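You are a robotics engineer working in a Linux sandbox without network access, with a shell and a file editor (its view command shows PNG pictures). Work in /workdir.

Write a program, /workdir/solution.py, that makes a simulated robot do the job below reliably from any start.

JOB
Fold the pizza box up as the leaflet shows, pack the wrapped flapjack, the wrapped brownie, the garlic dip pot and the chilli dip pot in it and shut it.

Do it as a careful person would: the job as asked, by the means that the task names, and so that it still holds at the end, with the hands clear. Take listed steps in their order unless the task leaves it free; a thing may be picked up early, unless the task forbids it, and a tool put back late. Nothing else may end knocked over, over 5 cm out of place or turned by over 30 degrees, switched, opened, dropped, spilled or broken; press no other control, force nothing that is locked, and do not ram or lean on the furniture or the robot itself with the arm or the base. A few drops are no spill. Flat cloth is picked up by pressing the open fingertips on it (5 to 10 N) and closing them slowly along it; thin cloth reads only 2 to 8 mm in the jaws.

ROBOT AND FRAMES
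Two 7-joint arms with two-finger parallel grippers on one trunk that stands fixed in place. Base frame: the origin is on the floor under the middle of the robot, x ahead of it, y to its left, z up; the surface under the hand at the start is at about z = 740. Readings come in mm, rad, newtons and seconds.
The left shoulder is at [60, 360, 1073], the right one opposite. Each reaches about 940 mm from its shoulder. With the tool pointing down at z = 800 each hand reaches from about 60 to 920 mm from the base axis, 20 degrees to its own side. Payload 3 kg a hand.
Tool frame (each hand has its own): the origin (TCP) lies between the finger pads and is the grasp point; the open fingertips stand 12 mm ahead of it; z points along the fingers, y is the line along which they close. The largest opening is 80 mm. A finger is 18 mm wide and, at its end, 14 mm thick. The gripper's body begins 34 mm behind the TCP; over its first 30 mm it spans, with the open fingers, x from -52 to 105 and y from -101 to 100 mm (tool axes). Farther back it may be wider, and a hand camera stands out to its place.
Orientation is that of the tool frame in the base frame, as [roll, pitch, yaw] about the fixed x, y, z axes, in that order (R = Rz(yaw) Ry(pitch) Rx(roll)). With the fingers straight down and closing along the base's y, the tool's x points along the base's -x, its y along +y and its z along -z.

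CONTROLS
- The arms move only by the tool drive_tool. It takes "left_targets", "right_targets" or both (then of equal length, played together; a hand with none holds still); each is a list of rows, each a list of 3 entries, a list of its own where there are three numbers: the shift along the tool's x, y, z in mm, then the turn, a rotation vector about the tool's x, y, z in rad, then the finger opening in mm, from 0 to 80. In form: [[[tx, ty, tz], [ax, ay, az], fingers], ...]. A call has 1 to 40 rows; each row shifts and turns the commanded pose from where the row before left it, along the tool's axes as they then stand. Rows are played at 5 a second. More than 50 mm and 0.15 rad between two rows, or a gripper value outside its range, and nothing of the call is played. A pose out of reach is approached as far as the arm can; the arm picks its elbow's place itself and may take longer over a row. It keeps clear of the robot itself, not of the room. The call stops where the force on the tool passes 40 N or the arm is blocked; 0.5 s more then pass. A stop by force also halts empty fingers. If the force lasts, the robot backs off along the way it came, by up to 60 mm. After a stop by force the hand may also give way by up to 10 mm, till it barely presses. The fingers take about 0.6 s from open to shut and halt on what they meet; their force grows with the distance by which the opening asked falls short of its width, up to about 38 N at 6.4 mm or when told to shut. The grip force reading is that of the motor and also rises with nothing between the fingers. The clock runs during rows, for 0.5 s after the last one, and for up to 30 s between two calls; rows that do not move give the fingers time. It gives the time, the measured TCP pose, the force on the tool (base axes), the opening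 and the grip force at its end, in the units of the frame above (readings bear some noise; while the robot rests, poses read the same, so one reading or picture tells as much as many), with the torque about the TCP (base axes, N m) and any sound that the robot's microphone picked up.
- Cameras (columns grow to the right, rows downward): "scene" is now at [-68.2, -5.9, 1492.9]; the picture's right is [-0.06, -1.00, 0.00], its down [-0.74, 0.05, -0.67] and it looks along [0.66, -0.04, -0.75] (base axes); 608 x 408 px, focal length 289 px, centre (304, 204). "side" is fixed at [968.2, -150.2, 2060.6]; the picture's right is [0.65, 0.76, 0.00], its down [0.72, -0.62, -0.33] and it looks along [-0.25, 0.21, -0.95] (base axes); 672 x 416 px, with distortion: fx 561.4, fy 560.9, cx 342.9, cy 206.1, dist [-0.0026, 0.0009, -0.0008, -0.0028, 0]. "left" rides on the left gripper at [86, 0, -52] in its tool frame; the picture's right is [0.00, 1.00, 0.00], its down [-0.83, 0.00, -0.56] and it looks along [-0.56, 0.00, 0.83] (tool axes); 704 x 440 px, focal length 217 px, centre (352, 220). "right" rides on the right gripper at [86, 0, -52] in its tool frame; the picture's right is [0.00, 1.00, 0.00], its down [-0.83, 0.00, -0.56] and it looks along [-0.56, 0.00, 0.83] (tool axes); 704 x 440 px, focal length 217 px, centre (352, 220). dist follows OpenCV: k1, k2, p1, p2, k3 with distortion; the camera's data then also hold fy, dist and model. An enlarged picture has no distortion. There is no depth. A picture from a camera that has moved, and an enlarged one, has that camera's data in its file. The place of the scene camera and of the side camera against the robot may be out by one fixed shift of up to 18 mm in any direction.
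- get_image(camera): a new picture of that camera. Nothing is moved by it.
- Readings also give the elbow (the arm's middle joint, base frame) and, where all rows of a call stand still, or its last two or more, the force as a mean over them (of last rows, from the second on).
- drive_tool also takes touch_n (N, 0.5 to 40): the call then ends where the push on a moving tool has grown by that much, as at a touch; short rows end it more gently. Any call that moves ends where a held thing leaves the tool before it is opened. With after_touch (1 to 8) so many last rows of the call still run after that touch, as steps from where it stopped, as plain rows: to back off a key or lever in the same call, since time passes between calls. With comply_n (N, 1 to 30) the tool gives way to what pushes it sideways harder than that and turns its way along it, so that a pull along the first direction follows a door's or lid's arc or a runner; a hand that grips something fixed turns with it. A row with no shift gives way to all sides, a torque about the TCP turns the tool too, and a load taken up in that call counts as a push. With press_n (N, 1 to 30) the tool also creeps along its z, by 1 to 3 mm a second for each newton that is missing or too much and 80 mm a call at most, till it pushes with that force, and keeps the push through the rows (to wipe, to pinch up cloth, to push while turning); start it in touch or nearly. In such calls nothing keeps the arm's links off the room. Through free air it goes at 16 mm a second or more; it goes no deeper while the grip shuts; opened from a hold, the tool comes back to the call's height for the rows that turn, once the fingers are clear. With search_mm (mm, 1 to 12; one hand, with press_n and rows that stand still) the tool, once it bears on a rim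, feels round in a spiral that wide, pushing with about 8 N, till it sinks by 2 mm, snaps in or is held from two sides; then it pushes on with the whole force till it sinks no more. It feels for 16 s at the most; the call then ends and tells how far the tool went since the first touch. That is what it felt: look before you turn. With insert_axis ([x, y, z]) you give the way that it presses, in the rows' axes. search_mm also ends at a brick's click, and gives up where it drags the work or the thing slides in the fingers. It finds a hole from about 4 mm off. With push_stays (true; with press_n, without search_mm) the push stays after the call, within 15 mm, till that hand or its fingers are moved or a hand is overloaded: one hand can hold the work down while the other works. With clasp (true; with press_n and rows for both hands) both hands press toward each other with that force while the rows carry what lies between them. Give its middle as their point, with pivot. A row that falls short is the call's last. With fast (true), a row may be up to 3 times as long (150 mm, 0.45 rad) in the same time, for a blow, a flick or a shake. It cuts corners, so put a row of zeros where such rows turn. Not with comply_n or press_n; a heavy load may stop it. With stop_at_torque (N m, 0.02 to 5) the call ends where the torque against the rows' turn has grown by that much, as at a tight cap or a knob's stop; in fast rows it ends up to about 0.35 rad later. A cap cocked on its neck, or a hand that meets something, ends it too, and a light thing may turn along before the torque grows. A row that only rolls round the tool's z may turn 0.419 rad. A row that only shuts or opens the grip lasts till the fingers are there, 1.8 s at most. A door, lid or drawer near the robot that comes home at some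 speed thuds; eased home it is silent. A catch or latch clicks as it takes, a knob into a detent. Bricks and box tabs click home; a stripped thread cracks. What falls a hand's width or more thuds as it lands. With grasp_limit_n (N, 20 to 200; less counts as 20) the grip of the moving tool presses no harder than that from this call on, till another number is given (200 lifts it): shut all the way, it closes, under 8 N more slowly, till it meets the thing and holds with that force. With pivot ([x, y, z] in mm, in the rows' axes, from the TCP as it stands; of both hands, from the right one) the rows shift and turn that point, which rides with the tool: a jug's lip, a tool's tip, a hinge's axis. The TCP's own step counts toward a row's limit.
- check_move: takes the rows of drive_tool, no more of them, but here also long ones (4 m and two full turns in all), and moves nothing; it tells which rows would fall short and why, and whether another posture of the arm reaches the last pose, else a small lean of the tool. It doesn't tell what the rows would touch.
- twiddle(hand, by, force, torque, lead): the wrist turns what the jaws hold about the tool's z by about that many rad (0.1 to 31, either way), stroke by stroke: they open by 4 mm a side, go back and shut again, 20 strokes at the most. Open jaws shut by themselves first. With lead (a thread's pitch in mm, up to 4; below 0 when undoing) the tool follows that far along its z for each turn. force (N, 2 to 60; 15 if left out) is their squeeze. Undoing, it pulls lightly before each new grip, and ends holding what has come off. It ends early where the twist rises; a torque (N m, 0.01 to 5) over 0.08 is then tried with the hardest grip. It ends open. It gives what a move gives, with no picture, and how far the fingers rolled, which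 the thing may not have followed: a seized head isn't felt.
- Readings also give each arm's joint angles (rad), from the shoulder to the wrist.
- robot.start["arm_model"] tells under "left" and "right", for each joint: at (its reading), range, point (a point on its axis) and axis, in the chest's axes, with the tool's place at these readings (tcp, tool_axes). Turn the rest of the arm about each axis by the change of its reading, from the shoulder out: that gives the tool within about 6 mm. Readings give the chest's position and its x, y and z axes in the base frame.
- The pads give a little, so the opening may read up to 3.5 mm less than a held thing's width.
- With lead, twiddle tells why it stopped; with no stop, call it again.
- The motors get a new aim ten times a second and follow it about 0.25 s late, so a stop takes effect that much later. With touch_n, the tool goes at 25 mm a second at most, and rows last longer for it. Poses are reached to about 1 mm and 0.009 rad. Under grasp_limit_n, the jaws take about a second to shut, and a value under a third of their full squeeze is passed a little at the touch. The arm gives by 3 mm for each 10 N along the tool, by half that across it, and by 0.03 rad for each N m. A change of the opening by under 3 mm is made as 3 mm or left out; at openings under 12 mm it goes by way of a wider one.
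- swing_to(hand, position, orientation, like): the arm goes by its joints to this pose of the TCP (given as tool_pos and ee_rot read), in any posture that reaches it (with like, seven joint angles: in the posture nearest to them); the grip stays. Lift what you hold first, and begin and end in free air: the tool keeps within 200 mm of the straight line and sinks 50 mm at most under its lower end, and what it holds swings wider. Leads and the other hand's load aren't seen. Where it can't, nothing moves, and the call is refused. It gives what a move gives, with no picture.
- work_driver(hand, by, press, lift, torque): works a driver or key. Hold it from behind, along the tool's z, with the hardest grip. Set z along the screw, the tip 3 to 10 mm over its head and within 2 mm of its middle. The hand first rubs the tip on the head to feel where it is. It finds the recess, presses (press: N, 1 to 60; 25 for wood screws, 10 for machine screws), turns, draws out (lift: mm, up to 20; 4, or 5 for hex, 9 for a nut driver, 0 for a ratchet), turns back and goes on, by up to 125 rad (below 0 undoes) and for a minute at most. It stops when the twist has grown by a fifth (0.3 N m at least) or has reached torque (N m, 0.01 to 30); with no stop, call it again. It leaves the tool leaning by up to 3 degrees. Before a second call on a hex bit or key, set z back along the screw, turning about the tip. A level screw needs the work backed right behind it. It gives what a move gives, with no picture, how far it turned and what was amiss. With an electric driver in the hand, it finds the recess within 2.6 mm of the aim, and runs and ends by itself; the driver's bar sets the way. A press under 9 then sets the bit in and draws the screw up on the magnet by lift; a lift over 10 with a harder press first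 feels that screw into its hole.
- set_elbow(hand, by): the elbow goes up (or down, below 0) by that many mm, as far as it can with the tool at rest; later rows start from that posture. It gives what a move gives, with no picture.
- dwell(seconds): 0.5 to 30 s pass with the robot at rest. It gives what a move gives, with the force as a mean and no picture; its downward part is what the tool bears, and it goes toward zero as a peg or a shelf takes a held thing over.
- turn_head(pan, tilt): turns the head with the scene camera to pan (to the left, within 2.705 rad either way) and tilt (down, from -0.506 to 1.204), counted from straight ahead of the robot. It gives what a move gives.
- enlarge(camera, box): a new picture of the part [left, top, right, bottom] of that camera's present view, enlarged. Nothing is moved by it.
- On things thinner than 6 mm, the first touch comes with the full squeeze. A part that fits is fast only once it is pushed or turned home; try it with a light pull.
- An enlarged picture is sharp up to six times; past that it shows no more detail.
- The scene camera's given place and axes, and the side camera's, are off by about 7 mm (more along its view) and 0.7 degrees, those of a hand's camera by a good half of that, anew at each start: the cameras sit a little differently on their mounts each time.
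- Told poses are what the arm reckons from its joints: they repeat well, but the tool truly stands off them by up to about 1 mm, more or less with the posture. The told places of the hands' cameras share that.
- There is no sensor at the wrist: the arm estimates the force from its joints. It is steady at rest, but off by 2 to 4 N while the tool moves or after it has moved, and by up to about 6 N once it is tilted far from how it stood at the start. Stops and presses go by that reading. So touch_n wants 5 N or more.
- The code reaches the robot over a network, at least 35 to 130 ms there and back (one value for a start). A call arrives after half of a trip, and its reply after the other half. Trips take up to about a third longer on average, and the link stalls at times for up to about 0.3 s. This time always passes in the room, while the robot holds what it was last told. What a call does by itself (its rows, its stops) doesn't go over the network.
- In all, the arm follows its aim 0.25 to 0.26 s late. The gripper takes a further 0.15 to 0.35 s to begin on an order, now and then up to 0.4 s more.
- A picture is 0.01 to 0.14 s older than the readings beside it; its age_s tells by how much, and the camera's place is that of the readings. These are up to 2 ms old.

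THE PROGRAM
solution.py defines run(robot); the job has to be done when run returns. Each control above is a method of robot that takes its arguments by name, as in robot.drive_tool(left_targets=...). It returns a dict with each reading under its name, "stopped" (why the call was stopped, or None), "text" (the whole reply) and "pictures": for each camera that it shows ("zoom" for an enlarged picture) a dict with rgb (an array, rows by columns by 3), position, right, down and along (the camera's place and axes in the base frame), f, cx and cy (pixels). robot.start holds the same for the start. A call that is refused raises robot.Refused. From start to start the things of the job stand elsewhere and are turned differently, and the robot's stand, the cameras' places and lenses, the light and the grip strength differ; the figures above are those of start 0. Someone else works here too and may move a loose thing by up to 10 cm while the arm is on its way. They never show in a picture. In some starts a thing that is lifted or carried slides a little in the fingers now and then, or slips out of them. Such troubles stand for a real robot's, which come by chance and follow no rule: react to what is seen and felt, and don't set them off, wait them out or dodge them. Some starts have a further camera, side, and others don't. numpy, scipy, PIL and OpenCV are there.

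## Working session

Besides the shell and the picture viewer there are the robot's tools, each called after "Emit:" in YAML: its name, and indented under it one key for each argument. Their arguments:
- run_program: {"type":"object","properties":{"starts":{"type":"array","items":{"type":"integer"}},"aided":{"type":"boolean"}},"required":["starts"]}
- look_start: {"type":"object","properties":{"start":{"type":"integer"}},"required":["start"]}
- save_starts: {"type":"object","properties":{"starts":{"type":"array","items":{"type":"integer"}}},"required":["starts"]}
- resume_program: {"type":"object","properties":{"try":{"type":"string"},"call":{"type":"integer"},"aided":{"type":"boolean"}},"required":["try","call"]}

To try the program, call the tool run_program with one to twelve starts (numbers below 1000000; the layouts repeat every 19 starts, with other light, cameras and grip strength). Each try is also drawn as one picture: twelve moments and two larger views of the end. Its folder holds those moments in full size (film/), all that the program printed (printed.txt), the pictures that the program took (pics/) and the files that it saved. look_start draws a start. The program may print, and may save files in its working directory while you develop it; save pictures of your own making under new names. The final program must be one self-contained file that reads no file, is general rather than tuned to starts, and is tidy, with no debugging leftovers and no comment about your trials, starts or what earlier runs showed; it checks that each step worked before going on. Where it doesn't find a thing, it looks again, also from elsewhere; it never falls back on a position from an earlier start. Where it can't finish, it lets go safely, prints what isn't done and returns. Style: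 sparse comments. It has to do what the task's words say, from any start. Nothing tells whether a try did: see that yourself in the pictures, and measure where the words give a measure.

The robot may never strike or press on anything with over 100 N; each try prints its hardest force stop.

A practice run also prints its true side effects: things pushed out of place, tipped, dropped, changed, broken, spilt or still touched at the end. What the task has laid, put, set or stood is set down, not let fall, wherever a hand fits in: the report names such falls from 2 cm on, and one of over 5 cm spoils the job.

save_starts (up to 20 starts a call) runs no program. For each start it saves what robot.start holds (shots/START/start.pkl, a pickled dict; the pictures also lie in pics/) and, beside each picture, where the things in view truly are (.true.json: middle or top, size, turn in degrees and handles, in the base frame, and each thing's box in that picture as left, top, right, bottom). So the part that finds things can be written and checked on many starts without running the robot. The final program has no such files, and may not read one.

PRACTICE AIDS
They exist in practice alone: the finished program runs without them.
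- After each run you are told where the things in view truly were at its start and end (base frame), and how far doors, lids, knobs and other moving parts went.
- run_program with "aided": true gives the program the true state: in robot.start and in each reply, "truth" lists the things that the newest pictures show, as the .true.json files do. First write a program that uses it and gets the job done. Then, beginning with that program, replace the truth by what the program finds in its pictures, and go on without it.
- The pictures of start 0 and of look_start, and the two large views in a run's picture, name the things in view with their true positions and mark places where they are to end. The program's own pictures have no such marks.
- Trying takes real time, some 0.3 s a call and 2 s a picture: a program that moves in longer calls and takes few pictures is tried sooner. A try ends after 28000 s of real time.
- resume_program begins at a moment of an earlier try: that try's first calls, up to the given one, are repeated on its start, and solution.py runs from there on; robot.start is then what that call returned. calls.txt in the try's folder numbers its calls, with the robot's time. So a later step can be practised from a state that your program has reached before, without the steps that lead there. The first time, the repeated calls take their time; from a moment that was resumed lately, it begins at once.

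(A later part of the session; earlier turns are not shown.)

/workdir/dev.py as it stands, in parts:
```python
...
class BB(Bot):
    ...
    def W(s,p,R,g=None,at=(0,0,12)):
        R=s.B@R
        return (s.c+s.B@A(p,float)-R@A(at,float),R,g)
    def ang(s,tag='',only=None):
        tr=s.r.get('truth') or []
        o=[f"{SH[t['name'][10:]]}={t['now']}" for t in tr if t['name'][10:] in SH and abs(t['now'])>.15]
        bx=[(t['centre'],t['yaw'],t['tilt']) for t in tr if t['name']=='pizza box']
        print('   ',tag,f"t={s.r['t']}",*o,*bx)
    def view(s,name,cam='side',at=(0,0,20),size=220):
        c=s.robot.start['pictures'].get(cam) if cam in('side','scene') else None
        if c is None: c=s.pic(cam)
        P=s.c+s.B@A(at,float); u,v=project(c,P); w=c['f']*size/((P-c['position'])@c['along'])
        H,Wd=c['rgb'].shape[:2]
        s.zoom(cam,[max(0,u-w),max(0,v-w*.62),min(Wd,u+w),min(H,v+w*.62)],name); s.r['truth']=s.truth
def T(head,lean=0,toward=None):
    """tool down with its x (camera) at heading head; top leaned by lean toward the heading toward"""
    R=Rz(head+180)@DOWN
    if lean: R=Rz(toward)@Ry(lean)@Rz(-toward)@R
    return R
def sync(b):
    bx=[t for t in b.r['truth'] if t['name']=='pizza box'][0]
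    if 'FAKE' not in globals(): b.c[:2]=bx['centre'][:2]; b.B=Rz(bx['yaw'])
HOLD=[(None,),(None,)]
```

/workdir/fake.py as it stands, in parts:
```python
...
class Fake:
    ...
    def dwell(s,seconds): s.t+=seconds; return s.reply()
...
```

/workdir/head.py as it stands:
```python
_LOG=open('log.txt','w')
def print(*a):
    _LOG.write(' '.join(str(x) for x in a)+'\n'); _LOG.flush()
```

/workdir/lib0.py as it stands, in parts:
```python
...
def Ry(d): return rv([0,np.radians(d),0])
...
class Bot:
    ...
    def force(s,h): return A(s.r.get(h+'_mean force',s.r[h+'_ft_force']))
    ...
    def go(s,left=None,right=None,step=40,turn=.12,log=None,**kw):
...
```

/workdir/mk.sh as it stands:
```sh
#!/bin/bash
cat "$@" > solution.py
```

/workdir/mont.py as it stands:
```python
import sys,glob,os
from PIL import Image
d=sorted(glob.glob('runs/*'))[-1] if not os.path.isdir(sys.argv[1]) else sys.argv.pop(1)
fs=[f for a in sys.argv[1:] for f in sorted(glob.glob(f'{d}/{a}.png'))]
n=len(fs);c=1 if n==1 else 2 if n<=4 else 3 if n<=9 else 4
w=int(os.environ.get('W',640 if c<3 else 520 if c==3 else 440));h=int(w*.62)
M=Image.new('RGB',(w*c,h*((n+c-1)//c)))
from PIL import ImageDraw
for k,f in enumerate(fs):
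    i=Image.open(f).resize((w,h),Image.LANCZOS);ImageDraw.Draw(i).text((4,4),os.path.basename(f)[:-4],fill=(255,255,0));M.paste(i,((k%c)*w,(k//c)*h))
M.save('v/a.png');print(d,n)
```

```bash
cd /workdir && ./L; python3 mont.py 'v*' 2>/dev/null
```

```text
[5.0] over l [ 138.9 -113.7   23.7] err[ 0.4 -0.8  1.7] F[1.2 1.2 0. ] o80.0  
[10.7] hold r [ -5.  -72.1  17.4] err[ 0.4  0.5 -3. ] F[-6.7 -2.8 22.2] o0.0  
     t=10.7 ([571.0, 191.0, 741.0], 60.0, 0)
[14.8] push l [ 131.6 -113.    12. ] err[3.2 5.3 1. ] F[ 5.9 13.6  0.9] o80.0  
[16.6] lift l [ 129.6 -112.2   26. ] err[2.7 6.  0.8] F[ 8.  11.8 -1.3] o80.0  
    [-8.7 -4.5 28.4] t=16.6 Rs=18.2 ([572.0, 191.0, 741.0], 60.0, 0)
[18.2] back l [ 140.5 -112.7   32.8] err[-0.7 -0.7  0.8] F[-0.4 -0.2  1.7] o80.0  
    back t=18.2 Rs=3.2 ([572.0, 192.0, 741.0], 60.0, 0)
[21.6] push l [ 130.4 -113.    13. ] err[2.6 4.2 2. ] F[ 7.8 10.2  0. ] o80.0  
[23.3] lift l [ 123.7 -113.1   33.3] err[2.3 3.5 1.7] F[ 9.1  9.7 -2.5] o80.0  
    [-7.6 -3.5 27.7] t=23.3 Rs=36.2 ([572.0, 192.0, 741.0], 60.0, 0)
[24.9] back l [ 141.  -113.3   32.7] err[ 0.1 -0.5  0.7] F[-0.8  0.9  0.5] o80.0  
    back t=24.9 Rs=13.5 ([572.0, 192.0, 741.0], 60.0, 0)
[27.8] back l [155.4 -72.   14.6] err[-0.3 -0.6  0.7] F[1.  2.4 1.5] o0.0  
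    back t=27.8 Rs=13.5 ([572.0, 192.0, 741.0], 60.0, 0)
[29.5] in l [139.1 -72.3  15.3] err[1.3 1.6 1.4] F[ 1.3  5.2 -0.8] o0.0  
    in t=29.5 Rs=15.1 ([572.0, 192.0, 741.0], 60.0, 0)
[31.1] over 115 l [135.6 -72.2  24. ] err[4.4 7.2 3.6] F[ 7.8 13.8  3.8] o0.0  
    [-7.6 -3.6 28. ] t=31.1 Rs=30.8 ([572.0, 192.0, 741.0], 60.0, 0)
[32.7] back l [146.7 -72.3  17.7] err[ 0.1 -0.5  0.3] F[-1.7  0.7  0.2] o0.0  
    back t=32.7 Rs=14.5 ([572.0, 192.0, 741.0], 60.0, 0)
[35.1] over 100 l [111.6 -72.2  31. ] err[-0.1 -0.5  0.6] F[0.6 1.1 1.5] o0.0  
    [-7.1 -3.1 27.7] t=35.1 Rs=13.0 ([572.0, 192.0, 741.0], 60.0, 0)
[36.7] back l [131.1 -71.9  27.7] err[-0.6 -0.8  0.3] F[-1.6  2.   0.8] o0.0  
    back t=36.7 Rs=13.0 ([572.0, 192.0, 741.0], 60.0, 0)
[39.0] over 92 l [102.8 -72.4  36.9] err[-0.3 -1.3  0.5] F[-0.2  1.7 -0. ] o0.0  
    [-6.8 -2.9 27.5] t=39.0 Rs=13.0 ([572.0, 192.0, 741.0], 60.0, 0)
[40.6] back l [123.2 -72.   33.2] err[-0.5 -0.8 -0.2] F[-0.3  0.1 -0.1] o0.0  
    back t=40.6 Rs=13.0 ([572.0, 192.0, 741.0], 60.0, 0)
[42.5] over 87 l [ 98.2 -72.1  36.9] err[-0.4 -0.8  0.5] F[-1.9  0.9  0.8] o0.0  
    [-6.7 -2.7 27.5] t=42.5 Rs=13.0 ([572.0, 192.0, 741.0], 60.0, 0)
[44.1] back l [118.1 -71.8  33.6] err[-0.7 -0.7  0.2] F[ 0.2 -0.3  0.5] o0.0  
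    back t=44.1 Rs=13.0 ([572.0, 192.0, 741.0], 60.0, 0)
[46.1] over 82 l [ 93.1 -72.1  36.5] err[-0.4 -0.9  0.1] F[1.5 3.4 2.4] o0.0  
    [-6.4 -2.4 27.4] t=46.1 Rs=13.0 ([572.0, 192.0, 741.0], 60.0, 0)
[47.7] back l [113.  -72.2  33.1] err[-0.4 -1.  -0.3] F[-1.1  0.8  1.8] o0.0  
    back t=47.7 Rs=13.0 ([572.0, 192.0, 741.0], 60.0, 0)
[49.7] over 77 l [ 88.1 -72.1  34.5] err[-0.4 -1.   0.1] F[-0.5  1.8  1. ] o0.0  
    [-6.3 -2.4 27.4] t=49.7 Rs=13.0 ([572.0, 192.0, 741.0], 60.0, 0)
[51.3] back l [107.9 -71.9  31.3] err[-0.7 -1.  -0.1] F[-1.4  0.8  2.1] o0.0  
    back t=51.3 Rs=13.0 ([572.0, 192.0, 741.0], 60.0, 0)
     t=61.8 Rs=13.0 ([572.0, 192.0, 741.0], 60.0, 0)
     t=61.8 Rs=13.0 ([572.0, 192.0, 741.0], 60.0, 0)
runs/021_start13 2
```

```bash
cd /workdir && head -14 runs/021_start13/calls.txt | cut -c1-120; cat >> dev.py <<'EOF'
def part(b,n): 
    v=[t['now'] for t in b.r['truth'] if t['name']=='pizza box '+n]; return v[0] if v else 0
EOF
cat > e2.py <<'EOF'
def run(robot):
    b=BB(robot); W=b.W
    g=80; at=(-8.5,-40,12); Y=-72
    R0=T(-10)
    b.go(left=[W((137,Y,8),R0,g,at=at),W((135,Y,1),R0,g,at=at),W((126,Y,1),R0,g,at=at)],step=5,log='push')
    b.go(left=[W((91.5+35*np.cos(a),Y,35*np.sin(a)-6),R0,g,at=at) for a in np.radians([18,25,32,40,50,60])],log='lift');b.ang(b.force('right'))
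    b.go(left=[W((131,Y,15),R0,g,at=at)],step=10,log='back');b.ang('back')
    for x,z,d in ((108,24,0),(108,24,3),(92,28,0),(92,28,3),(82,28,0),(82,28,3),(72,26,0),(72,26,3)):
        b.go(left=[W((x+12,Y,z-3),R0,g,at=at),W((x,Y,z),R0,g,at=at)]+[(None,)]*(5*d),step=8,log='over %g'%x);b.ang(d)
        b.go(left=[W((x+24,Y,z-5),R0,g,at=at)],step=12);b.ang('back')
    b.r=robot.dwell(seconds=10);b.ang()
    b.view('v3'); b.ang()
EOF
./mk.sh head.py lib0.py dev.py e2.py
```

```text
1 5.0 s drive_tool
2 8.5 s drive_tool
3 10.7 s drive_tool
4 12.4 s drive_tool
5 14.8 s drive_tool
6 16.6 s drive_tool
7 18.2 s drive_tool
8 19.2 s drive_tool
9 21.6 s drive_tool
10 23.3 s drive_tool
11 24.9 s drive_tool
12 25.1 s enlarge
13 27.8 s drive_tool
14 29.5 s drive_tool
```

Emit:
resume_program:
  try: "021_start13"
  call: 12
  aided: true

```text
start 13: the program ran to its end; ended at 75 s after 22 calls; force stops 0; side effects: pizza box is still touched; picture: runs/022_start13/film.png
truly, at the start (base frame, mm): pizza box middle [570.0, 191.0, 741.0], turned 60.0 degrees; wrapped flapjack middle [517.0, -102.0, 761.0], turned -93.0 degrees; pizza box inside top [569.0, 191.0, 743.0], turned 60.0 degrees; wrapped brownie middle [594.0, -107.0, 763.0], turned -93.0 degrees; garlic dip pot middle [439.0, -56.0, 765.0], turned -93.0 degrees; chilli dip pot middle [434.0, -140.0, 765.0], turned -93.0 degrees; small flame crown middle [515.0, -360.0, 757.0], turned -90.0 degrees; burner cap middle [595.0, -360.0, 748.0], turned -90.0 degrees; pizza box back wall middle [470.0, 249.0, 741.0], turned to 0.0 degrees (shut 90.0, open 0.0); pizza box left side middle [514.0, 95.0, 741.0], turned to 0.0 degrees (shut 90.0, open 0.0); green board middle [516.0, -102.0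, 745.0], turned -93.0 degrees; pizza box left back ear middle [415.0, 153.0, 741.0], turned to 0.0 degrees (shut 90.0, open 0.0); pizza box right side middle [626.0, 287.0, 741.0], turned to 0.0 degrees (shut 90.0, open 0.0); burner head middle [550.0, -470.0, 765.0], turned -90.0 degrees; pizza box right back ear middle [527.0, 345.0, 741.0], turned to 0.0 degrees (shut 90.0, open 0.0); pizza box front wall middle [671.0, 132.0, 741.0], turned to -0.0 degrees (shut 90.0, open 0.0)
truly, at the end (base frame, mm): pizza box middle [573.0, 192.0, 741.0], turned 60.0 degrees; wrapped flapjack middle [517.0, -102.0, 761.0], turned -93.0 degrees; pizza box inside top [571.0, 193.0, 743.0], turned 60.0 degrees; wrapped brownie middle [594.0, -107.0, 763.0], turned -93.0 degrees; garlic dip pot middle [439.0, -56.0, 765.0], turned -93.0 degrees; chilli dip pot middle [434.0, -140.0, 765.0], turned -93.0 degrees; pizza box right front ear middle [729.0, 227.0, 750.0], turned to 0.0 degrees (shut 90.0, open 0.0); pizza box front wall middle [673.0, 134.0, 741.0], turned to 0.0 degrees (shut 90.0, open 0.0); pizza box wall top middle [693.0, 122.0, 742.0], turned to -0.0 degrees (shut 90.0, open 0.0); pizza box inner wall middle [712.0, 111.0, 742.0], turned to -0.0 degrees (shut 90.0, open 0.0); pizza box right side middle [627.0, 287.0, 750.0], turned to 25.5 degrees (shut 90.0, open 0.0); pizza box left front ear middle [618.0, 37.0, 742.0], turned to 0.0 degrees (shut 90.0, open 0.0); pizza box left side middle [517.0, 96.0, 742.0], turned to 0.0 degrees (shut 90.0, open 0.0); pizza box back wall middle [472.0, 251.0, 741.0], turned to 0.0 degrees (shut 90.0, open 0.0); pizza box left back ear middle [417.0, 154.0, 742.0], turned to 0.0 degrees (shut 90.0, open 0.0); pizza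 box right back ear middle [527.0, 344.0, 750.0], turned to 0.0 degrees (shut 90.0, open 0.0)
truly, parts that move: pizza box back wall turns from 90 (shut) to 0 (open) degrees: 0 at the start, 0 to 0 on the way, 0 at the end; pizza box left side turns from 90 (shut) to 0 (open) degrees: 0 at the start, 0 to 0 on the way, 0 at the end; pizza box left back ear turns from 90 (shut) to 0 (open) degrees: 0 at the start, 0 to 0 on the way, 0 at the end; pizza box right side turns from 90 (shut) to 0 (open) degrees: 0 at the start, 0 to 56.9 on the way, 25.5 at the end; pizza box right back ear turns from 90 (shut) to 0 (open) degrees: 0 at the start, 0 to 0 on the way, 0 at the end; pizza box front wall turns from 90 (shut) to 0 (open) degrees: -0 at the start, -0 to -0 on the way, 0 at the end; pizza box right front ear turns from 90 (shut) to 0 (open) degrees: 0 at the start, 0 to 0 on the way, 0 at the end; pizza box wall top turns from 90 (shut) to 0 (open) degrees: 0 at the start, 0 to 0 on the way, -0 at the end
```

```bash
cd /workdir; ./L; python3 mont.py 'v*' 2>/dev/null
```

```text
[27.0] push l [ 130.2 -112.5   13.4] err[1.  2.6 0.4] F[3.4 6.3 1.1] o80.0  
[28.8] lift l [ 114.5 -112.3   36.7] err[1.5 3.8 0.4] F[ 2.8  7.2 -0.8] o80.0  
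    [-7.8 -3.6 27.7] t=28.8 Rs=56.9 ([572.0, 192.0, 741.0], 60.0, 0)
[30.0] back l [ 132.2 -112.9   26.8] err[-0.1 -0.2 -0.2] F[-0.2  1.1  1.2] o80.0  
    back t=30.0 Rs=25.7 ([572.0, 192.0, 741.0], 60.0, 0)
[31.4] over 108 l [ 109.9 -112.6   36.2] err[0.  0.6 0.2] F[1.7 2.6 0.4] o80.0  
    0 t=31.4 Rs=25.5 ([572.0, 192.0, 741.0], 60.0, 0)
    back t=32.5 Rs=25.5 ([572.0, 192.0, 741.0], 60.0, 0)
[36.9] over 108 l [ 109.6 -112.8   35.9] err[ 0.   0.2 -0.1] F[-1.   1.8  1.2] o80.0  
    3 t=36.9 Rs=25.5 ([572.0, 192.0, 741.0], 60.0, 0)
    back t=38.1 Rs=25.5 ([572.0, 192.0, 741.0], 60.0, 0)
[40.2] over 92 l [  93.8 -112.3   40.4] err[-0.3  0.6  0.4] F[ 1.3  0.8 -1.3] o80.0  
    0 t=40.2 Rs=25.5 ([572.0, 192.0, 741.0], 60.0, 0)
    back t=41.4 Rs=25.5 ([572.0, 192.0, 741.0], 60.0, 0)
[45.7] over 92 l [  94.1 -112.3   40.3] err[-0.2  0.9  0.3] F[-0.3  0.7  0.3] o80.0  
    3 t=45.7 Rs=25.5 ([572.0, 192.0, 741.0], 60.0, 0)
    back t=46.9 Rs=25.5 ([572.0, 192.0, 741.0], 60.0, 0)
[48.8] over 82 l [  84.5 -112.3   39.8] err[ 0.   1.2 -0.2] F[0.  1.1 1.3] o80.0  
    0 t=48.8 Rs=25.5 ([572.0, 192.0, 741.0], 60.0, 0)
    back t=50.0 Rs=25.5 ([572.0, 192.0, 741.0], 60.0, 0)
[54.4] over 82 l [  84.2 -111.6   40.1] err[-0.8  1.3  0.1] F[0.9 0.6 0.1] o80.0  
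    3 t=54.4 Rs=25.5 ([572.0, 192.0, 741.0], 60.0, 0)
    back t=55.5 Rs=25.5 ([572.0, 192.0, 741.0], 60.0, 0)
[57.4] over 72 l [  74.1 -112.4   38.1] err[-0.1  0.8  0.1] F[0.1 3.  1.2] o80.0  
    0 t=57.4 Rs=25.5 ([572.0, 192.0, 741.0], 60.0, 0)
    back t=58.6 Rs=25.5 ([572.0, 192.0, 741.0], 60.0, 0)
[63.0] over 72 l [  74.2 -112.    37.7] err[-0.4  1.  -0.3] F[2.2 2.5 0.2] o80.0  
    3 t=63.0 Rs=25.5 ([572.0, 192.0, 741.0], 60.0, 0)
    back t=64.2 Rs=25.5 ([572.0, 192.0, 741.0], 60.0, 0)
     t=74.7 Rs=25.5 ([573.0, 192.0, 741.0], 60.0, 0)
     t=74.7 Rs=25.5 ([573.0, 192.0, 741.0], 60.0, 0)
runs/022_start13 1
```

```bash
cd /workdir && cat > e2.py <<'EOF'
def run(robot):
    b=BB(robot); W=b.W
    g=80; at=(-8.5,-40,12); Y=-72
    R0=T(-10); R1=Ry(20)@R0
    def P(a,r=30): a=np.radians(a); return (91.5+r*np.cos(a)+1.4*np.sin(a),Y,1.4+r*np.sin(a)-1.4*np.cos(a))
    b.go(left=[W((140,Y,12),R1,g,at=at),W((135,Y,8),R1,g,at=at)],step=8,log='push')
    rest=25
    for top,d in ((75,0),(75,3),(95,0),(115,0),(135,0),(135,3),(155,0),(175,0)):
        a0=rest-8 if rest>33 else 15
        b.go(left=[W(P(a,32),R1,g,at=at) for a in np.arange(a0,top,12)]+[W(P(top,32),R1,g,at=at)]+[(None,)]*(5*d),log='over %g'%top);b.ang(b.force('right'))
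        rest=.58*(top-13)
        b.go(left=[W(P(a,32),R1,g,at=at) for a in np.arange(top,rest-22,-15)]);b.ang('back')
    b.r=robot.dwell(seconds=10);b.ang()
    b.view('v3'); b.ang()
EOF
./mk.sh head.py lib0.py dev.py e2.py;  head -18 runs/022_start13/calls.txt | cut -c1-120
```

```text
1 5.0 s drive_tool
2 8.5 s drive_tool
3 10.7 s drive_tool
4 12.4 s drive_tool
5 14.8 s drive_tool
6 16.6 s drive_tool
7 18.2 s drive_tool
8 19.2 s drive_tool
9 21.6 s drive_tool
10 23.3 s drive_tool
11 24.9 s drive_tool
12 25.1 s enlarge
13 27.0 s drive_tool
14 28.8 s drive_tool
15 30.0 s drive_tool
16 31.4 s drive_tool
17 32.5 s drive_tool
18 36.9 s drive_tool
```

```bash
cd /workdir && python3 - <<'EOF'
s=open('e2.py').read()
s=s.replace("    rest=25\n","""    rest=25; Rh=T(180,20,180)
    b.go(right=[W((-10,Y,15),Rh,0,at=(9,0,12)),W((-65,Y,15),Rh,0,at=(9,0,12)),W((-65,Y,5),Rh,0,at=(9,0,12))])
    b.go(right=HOLD*4,press_n=28,push_stays=True,insert_axis=(Rh.T@[0,0,-1]).tolist(),log='hold'); b.ang(); sync(b)
""")
open('e2.py','w').write(s)
EOF
./mk.sh head.py lib0.py dev.py e2.py
```

```text
(no output)
```

Emit:
resume_program:
  try: "022_start13"
  call: 15
  aided: true

```text
start 13: the program ran to its end; ended at 83 s after 22 calls; force stops 0; side effects: pizza box is still touched; pizza box right side is still touched; picture: runs/023_start13/film.png
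truly, at the start (base frame, mm): pizza box middle [570.0, 191.0, 741.0], turned 60.0 degrees; wrapped flapjack middle [517.0, -102.0, 761.0], turned -93.0 degrees; pizza box inside top [569.0, 191.0, 743.0], turned 60.0 degrees; wrapped brownie middle [594.0, -107.0, 763.0], turned -93.0 degrees; garlic dip pot middle [439.0, -56.0, 765.0], turned -93.0 degrees; chilli dip pot middle [434.0, -140.0, 765.0], turned -93.0 degrees; small flame crown middle [515.0, -360.0, 757.0], turned -90.0 degrees; burner cap middle [595.0, -360.0, 748.0], turned -90.0 degrees; pizza box back wall middle [470.0, 249.0, 741.0], turned to 0.0 degrees (shut 90.0, open 0.0); pizza box left side middle [514.0, 95.0, 741.0], turned to 0.0 degrees (shut 90.0, open 0.0); green board middle [516.0, -102.0, 745.0], turned -93.0 degrees; pizza box left back ear middle [415.0, 153.0, 741.0], turned to 0.0 degrees (shut 90.0, open 0.0); pizza box right side middle [626.0, 287.0, 741.0], turned to 0.0 degrees (shut 90.0, open 0.0); burner head middle [550.0, -470.0, 765.0], turned -90.0 degrees; pizza box right back ear middle [527.0, 345.0, 741.0], turned to 0.0 degrees (shut 90.0, open 0.0); pizza box front wall middle [671.0, 132.0, 741.0], turned to -0.0 degrees (shut 90.0, open 0.0)
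truly, at the end (base frame, mm): pizza box middle [558.0, 163.0, 741.0], turned 56.0 degrees; wrapped flapjack middle [517.0, -102.0, 761.0], turned -93.0 degrees; pizza box inside top [557.0, 164.0, 743.0], turned 56.0 degrees; wrapped brownie middle [594.0, -107.0, 763.0], turned -93.0 degrees; garlic dip pot middle [439.0, -56.0, 765.0], turned -93.0 degrees; chilli dip pot middle [434.0, -140.0, 765.0], turned -93.0 degrees; pizza box right front ear middle [710.0, 181.0, 760.0], turned to -17.0 degrees (shut 90.0, open 0.0); pizza box front wall middle [654.0, 98.0, 742.0], turned to 0.0 degrees (shut 90.0, open 0.0); pizza box wall top middle [673.0, 85.0, 742.0], turned to -0.0 degrees (shut 90.0, open 0.0); pizza box inner wall middle [692.0, 73.0, 742.0], turned to -0.0 degrees (shut 90.0, open 0.0); pizza box left front ear middle [593.0, 5.0, 742.0], turned to 0.0 degrees (shut 90.0, open 0.0); pizza box right side middle [610.0, 240.0, 761.0], turned to 86.4 degrees (shut 90.0, open 0.0); pizza box left side middle [496.0, 71.0, 742.0], turned to 0.0 degrees (shut 90.0, open 0.0); pizza box back wall middle [462.0, 228.0, 742.0], turned to 0.0 degrees (shut 90.0, open 0.0); pizza box left back ear middle [400.0, 136.0, 742.0], turned to 0.1 degrees (shut 90.0, open 0.0); pizza box right back ear middle [519.0, 309.0, 760.0], turned to -17.0 degrees (shut 90.0, open 0.0)
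truly, parts that move: pizza box back wall turns from 90 (shut) to 0 (open) degrees: 0 at the start, 0 to 0 on the way, 0 at the end; pizza box left side turns from 90 (shut) to 0 (open) degrees: 0 at the start, 0 to 0 on the way, 0 at the end; pizza box left back ear turns from 90 (shut) to 0 (open) degrees: 0 at the start, 0 to 0.1 on the way, 0.1 at the end; pizza box right side turns from 90 (shut) to 0 (open) degrees: 0 at the start, 0 to 147 on the way, 86.4 at the end; pizza box right back ear turns from 90 (shut) to 0 (open) degrees: 0 at the start, -26.5 to 0 on the way, -17 at the end; pizza box front wall turns from 90 (shut) to 0 (open) degrees: -0 at the start, -0 to -0 on the way, 0 at the end; pizza box right front ear turns from 90 (shut) to 0 (open) degrees: 0 at the start, -26.5 to 0 on the way, -17 at the end; pizza box wall top turns from 90 (shut) to 0 (open) degrees: -0 at the start, -0 to -0 on the way, -0 at the end
```

```bash
cd /workdir; ./L; python3 mont.py 'v*' 2>/dev/null
```

```text
[31.4] push l [ 141.1 -113.1   19. ] err[0.5 0.4 0.2] F[-0.1  2.4  2. ] o80.0  
[34.9] hold r [-57.2 -72.2  17.4] err[ 1.9  2.9 -2. ] F[-2.   3.5 27.4] o0.0  
     t=34.9 Rs=25.6 ([558.0, 164.0, 741.0], 56.0, 0)
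[36.9] over 75 l [ 108.8 -112.3   41.1] err[ 0.7  2.2 -1.6] F[ 2.7  5.7 -2.4] o80.0  
    [-2.2  3.6 27.6] t=36.9 Rs=69.8 ([558.0, 164.0, 741.0], 56.0, 0)
    back t=38.5 Rs=32.9 ([558.0, 164.0, 741.0], 56.0, 0)
[43.0] over 75 l [ 108.6 -112.4   41.5] err[ 0.7  2.  -1.2] F[ 1.2  5.4 -2.3] o80.0  
    [-2.2  3.  27.9] t=43.0 Rs=70.1 ([558.0, 163.0, 741.0], 56.0, 0)
    back t=44.6 Rs=38.0 ([558.0, 163.0, 741.0], 56.0, 0)
[46.6] over 95 l [  98.9 -112.4   43.9] err[ 1.5  3.  -0.3] F[-0.1  8.6 -1.5] o80.0  
    [-2.   3.3 27.6] t=46.6 Rs=88.1 ([558.0, 163.0, 741.0], 56.0, 0)
    back t=48.2 Rs=43.2 ([558.0, 163.0, 741.0], 56.0, 0)
[50.4] over 115 l [  87.2 -112.6   43.3] err[1.2 2.2 1.5] F[1.  6.9 1. ] o80.0  
    [-2.1  2.9 27.5] t=50.4 Rs=109.1 ([558.0, 163.0, 741.0], 56.0, 0)
    back t=52.2 Rs=54.5 ([558.0, 163.0, 741.0], 56.0, 0)
[54.4] over 135 l [  77.9 -112.7   37.6] err[1.3 2.2 1.8] F[2.5 5.6 5.6] o80.0  
    [-2.   3.2 27.6] t=54.4 Rs=128.8 ([558.0, 163.0, 741.0], 56.0, 0)
    back t=56.1 Rs=65.0 ([558.0, 163.0, 741.0], 56.0, 0)
[61.3] over 135 l [  77.  -112.9   37.3] err[1.  1.4 1.5] F[2.  5.5 2.4] o80.0  
    [-2.1  2.9 27.7] t=61.3 Rs=130.4 ([558.0, 163.0, 741.0], 56.0, 0)
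    back t=63.1 Rs=74.3 ([558.0, 163.0, 741.0], 56.0, 0)
[65.5] over 155 l [  72.3 -113.2   33.6] err[2.4 2.9 6.6] F[ 1.1  6.9 11.3] o80.0  
    [ 0.8  4.5 26.5] t=65.5 Rfe=-9.7 Rs=140.1 Rbe=-9.7 ([558.0, 163.0, 741.0], 56.0, 0)
    back t=67.5 Rfe=-1.4 Rs=78.0 Rbe=-1.4 ([558.0, 163.0, 741.0], 56.0, 0)
[70.0] over 175 l [  70.3 -113.5   29.5] err[ 3.4  3.9 13.1] F[-1.3 10.6 26.6] o80.0  
    [ 0.5  4.2 27.8] t=70.0 Rfe=-26.5 Rs=147.0 Rbe=-26.5 ([558.0, 163.0, 741.0], 56.0, 0)
    back t=72.0 Rfe=-17.0 Rs=86.4 Rbe=-17.0 ([558.0, 163.0, 741.0], 56.0, 0)
     t=82.6 Rfe=-17.0 Rs=86.4 Rbe=-17.0 ([558.0, 163.0, 741.0], 56.0, 0)
     t=82.6 Rfe=-17.0 Rs=86.4 Rbe=-17.0 ([558.0, 163.0, 741.0], 56.0, 0)
runs/023_start13 1
```

```bash
cd /workdir
cat > e2.py <<'EOF'
def run(robot):
    b=BB(robot); W=b.W
    g=80; at=(-8.5,-40,12); Y=-72
    R0=T(-10); R1=Ry(20)@R0
    def P(a,r=30): a=np.radians(a); return (91.5+r*np.cos(a)+1.4*np.sin(a),Y,1.4+r*np.sin(a)-1.4*np.cos(a))
    b.go(left=[W((140,Y,12),R1,g,at=at),W((135,Y,8),R1,g,at=at)],step=8,log='push')
    rest=25
    for top,d in ((95,0),(95,2),(95,4),(95,8),(95,16),(95,30),(130,0),(130,5),(130,10)):
        a0=rest-8 if rest>33 else 15
        b.go(left=[W(P(a,32),R1,g,at=at) for a in np.arange(a0,top,15)]+[W(P(top,32),R1,g,at=at)],log='over %g'%top)
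        if d: b.r=robot.dwell(seconds=d)
        b.ang(f"{d} {b.force('left')}")
        rest=.58*(top-13)
        b.go(left=[W(P(a,32),R1,g,at=at) for a in np.arange(top-15,rest-22,-15)]);b.ang('back')
    b.view('v3'); b.ang()
EOF
./mk.sh head.py lib0.py dev.py e2.py;  sed -n 15,20p runs/023_start13/calls.txt | cut -c1-120
```

```text
15 30.0 s drive_tool
16 31.4 s drive_tool
17 32.8 s drive_tool
18 34.9 s drive_tool
19 36.9 s drive_tool
20 38.5 s drive_tool
```

Emit:
resume_program:
  try: "023_start13"
  call: 18
  aided: true

```text
start 13: the program ran to its end; ended at 145 s after 28 calls; force stops 0; side effects: pizza box is still touched; picture: runs/024_start13/film.png
truly, at the start (base frame, mm): pizza box middle [570.0, 191.0, 741.0], turned 60.0 degrees; wrapped flapjack middle [517.0, -102.0, 761.0], turned -93.0 degrees; pizza box inside top [569.0, 191.0, 743.0], turned 60.0 degrees; wrapped brownie middle [594.0, -107.0, 763.0], turned -93.0 degrees; garlic dip pot middle [439.0, -56.0, 765.0], turned -93.0 degrees; chilli dip pot middle [434.0, -140.0, 765.0], turned -93.0 degrees; small flame crown middle [515.0, -360.0, 757.0], turned -90.0 degrees; burner cap middle [595.0, -360.0, 748.0], turned -90.0 degrees; pizza box back wall middle [470.0, 249.0, 741.0], turned to 0.0 degrees (shut 90.0, open 0.0); pizza box left side middle [514.0, 95.0, 741.0], turned to 0.0 degrees (shut 90.0, open 0.0); green board middle [516.0, -102.0, 745.0], turned -93.0 degrees; pizza box left back ear middle [415.0, 153.0, 741.0], turned to 0.0 degrees (shut 90.0, open 0.0); pizza box right side middle [626.0, 287.0, 741.0], turned to 0.0 degrees (shut 90.0, open 0.0); burner head middle [550.0, -470.0, 765.0], turned -90.0 degrees; pizza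 box right back ear middle [527.0, 345.0, 741.0], turned to 0.0 degrees (shut 90.0, open 0.0); pizza box front wall middle [671.0, 132.0, 741.0], turned to -0.0 degrees (shut 90.0, open 0.0)
truly, at the end (base frame, mm): pizza box middle [558.0, 162.0, 741.0], turned 56.0 degrees; wrapped flapjack middle [517.0, -102.0, 761.0], turned -93.0 degrees; pizza box inside top [557.0, 163.0, 743.0], turned 56.0 degrees; wrapped brownie middle [594.0, -107.0, 763.0], turned -93.0 degrees; garlic dip pot middle [439.0, -56.0, 765.0], turned -93.0 degrees; chilli dip pot middle [434.0, -140.0, 765.0], turned -93.0 degrees; pizza box right front ear middle [710.0, 177.0, 760.0], turned to 0.0 degrees (shut 90.0, open 0.0); pizza box front wall middle [654.0, 97.0, 742.0], turned to 0.0 degrees (shut 90.0, open 0.0); pizza box wall top middle [673.0, 85.0, 742.0], turned to -0.0 degrees (shut 90.0, open 0.0); pizza box inner wall middle [692.0, 72.0, 742.0], turned to -0.0 degrees (shut 90.0, open 0.0); pizza box left front ear middle [593.0, 5.0, 742.0], turned to 0.0 degrees (shut 90.0, open 0.0); pizza box right side middle [612.0, 243.0, 760.0], turned to 73.8 degrees (shut 90.0, open 0.0); pizza box left side middle [496.0, 70.0, 742.0], turned to 0.0 degrees (shut 90.0, open 0.0); pizza box back wall middle [462.0, 227.0, 742.0], turned to 0.0 degrees (shut 90.0, open 0.0); pizza box left back ear middle [400.0, 135.0, 742.0], turned to 0.1 degrees (shut 90.0, open 0.0); pizza box right back ear middle [517.0, 307.0, 760.0], turned to 0.0 degrees (shut 90.0, open 0.0)
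truly, parts that move: pizza box back wall turns from 90 (shut) to 0 (open) degrees: 0 at the start, 0 to 0 on the way, 0 at the end; pizza box left side turns from 90 (shut) to 0 (open) degrees: 0 at the start, 0 to 0 on the way, 0 at the end; pizza box left back ear turns from 90 (shut) to 0 (open) degrees: 0 at the start, 0 to 0.1 on the way, 0.1 at the end; pizza box right side turns from 90 (shut) to 0 (open) degrees: 0 at the start, 0 to 124.6 on the way, 73.8 at the end; pizza box right back ear turns from 90 (shut) to 0 (open) degrees: 0 at the start, 0 to 0 on the way, 0 at the end; pizza box front wall turns from 90 (shut) to 0 (open) degrees: -0 at the start, -0 to -0 on the way, 0 at the end; pizza box right front ear turns from 90 (shut) to 0 (open) degrees: 0 at the start, 0 to 0 on the way, 0 at the end; pizza box wall top turns from 90 (shut) to 0 (open) degrees: -0 at the start, -0 to -0 on the way, -0 at the end
```

```bash
cd /workdir; ./L; python3 mont.py 'v*' 2>/dev/null
```

```text
[36.7] push l [ 140.7 -112.9   18.9] err[0.2 0.2 0.1] F[0.9 2.2 4. ] o80.0  
[38.8] over 95 l [  98.6 -112.5   43.6] err[ 1.4  2.7 -0.6] F[ 1.6  7.  -1.7] o80.0  
    0 [ 1.6  7.  -1.7] t=38.8 Rs=88.8 ([558.0, 164.0, 741.0], 56.0, 0)
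    back t=40.2 Rs=42.8 ([558.0, 164.0, 741.0], 56.0, 0)
[41.8] over 95 l [  98.3 -113.    43.9] err[ 1.7  2.2 -0.3] F[ 2.   8.1 -1.8] o80.0  
    2 [ 1.8  7.9 -1.7] t=44.3 Rs=90.3 ([558.0, 163.0, 741.0], 56.0, 0)
    back t=45.8 Rs=49.2 ([558.0, 163.0, 741.0], 56.0, 0)
[47.4] over 95 l [  98.4 -113.2   45.1] err[1.9 2.2 0.9] F[2.2 6.8 1.7] o80.0  
    4 [2.6 6.5 1.3] t=51.9 Rs=90.3 ([558.0, 163.0, 741.0], 56.0, 0)
    back t=53.3 Rs=51.9 ([558.0, 163.0, 741.0], 56.0, 0)
[54.9] over 95 l [  98.3 -113.2   44.7] err[1.8 2.1 0.5] F[1.  5.5 1.1] o80.0  
    8 [1.1 5.3 1.2] t=63.5 Rs=89.9 ([558.0, 163.0, 741.0], 56.0, 0)
    back t=64.8 Rs=52.1 ([558.0, 163.0, 741.0], 56.0, 0)
[66.4] over 95 l [  98.5 -112.6   44.1] err[ 1.4  2.6 -0.1] F[ 2.4  8.6 -1.5] o80.0  
    16 [ 2.8  8.2 -1.5] t=83.0 Rs=89.2 ([558.0, 163.0, 741.0], 56.0, 0)
    back t=84.4 Rs=52.1 ([558.0, 163.0, 741.0], 56.0, 0)
[85.9] over 95 l [  98.6 -112.5   44.6] err[1.4 2.7 0.4] F[3.2 6.  2.5] o80.0  
    30 [3.9 5.  2.1] t=116.5 Rs=88.7 ([558.0, 163.0, 741.0], 56.0, 0)
    back t=117.9 Rs=52.1 ([558.0, 163.0, 741.0], 56.0, 0)
[120.1] over 130 l [  81.  -112.6   39.5] err[1.8 3.1 1.9] F[3.7 6.8 3. ] o80.0  
    0 [3.7 6.8 3. ] t=120.1 Rs=121.3 ([558.0, 163.0, 741.0], 56.0, 0)
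    back t=121.7 Rs=61.1 ([558.0, 163.0, 741.0], 56.0, 0)
[123.5] over 130 l [  80.5 -112.7   39.3] err[1.5 2.6 1.7] F[2.1 6.9 3.4] o80.0  
    5 [2.  6.5 3.1] t=129.0 Rs=123.9 ([558.0, 163.0, 741.0], 56.0, 0)
    back t=130.8 Rs=72.0 ([558.0, 163.0, 741.0], 56.0, 0)
[132.6] over 130 l [  79.2 -113.1   39.2] err[1.2 1.3 1.6] F[3.6 4.7 2.7] o80.0  
    10 [3.4 5.1 2.3] t=143.2 Rs=124.6 ([558.0, 162.0, 741.0], 56.0, 0)
    back t=144.9 Rs=73.8 ([558.0, 162.0, 741.0], 56.0, 0)
     t=144.9 Rs=73.8 ([558.0, 162.0, 741.0], 56.0, 0)
runs/024_start13 1
```

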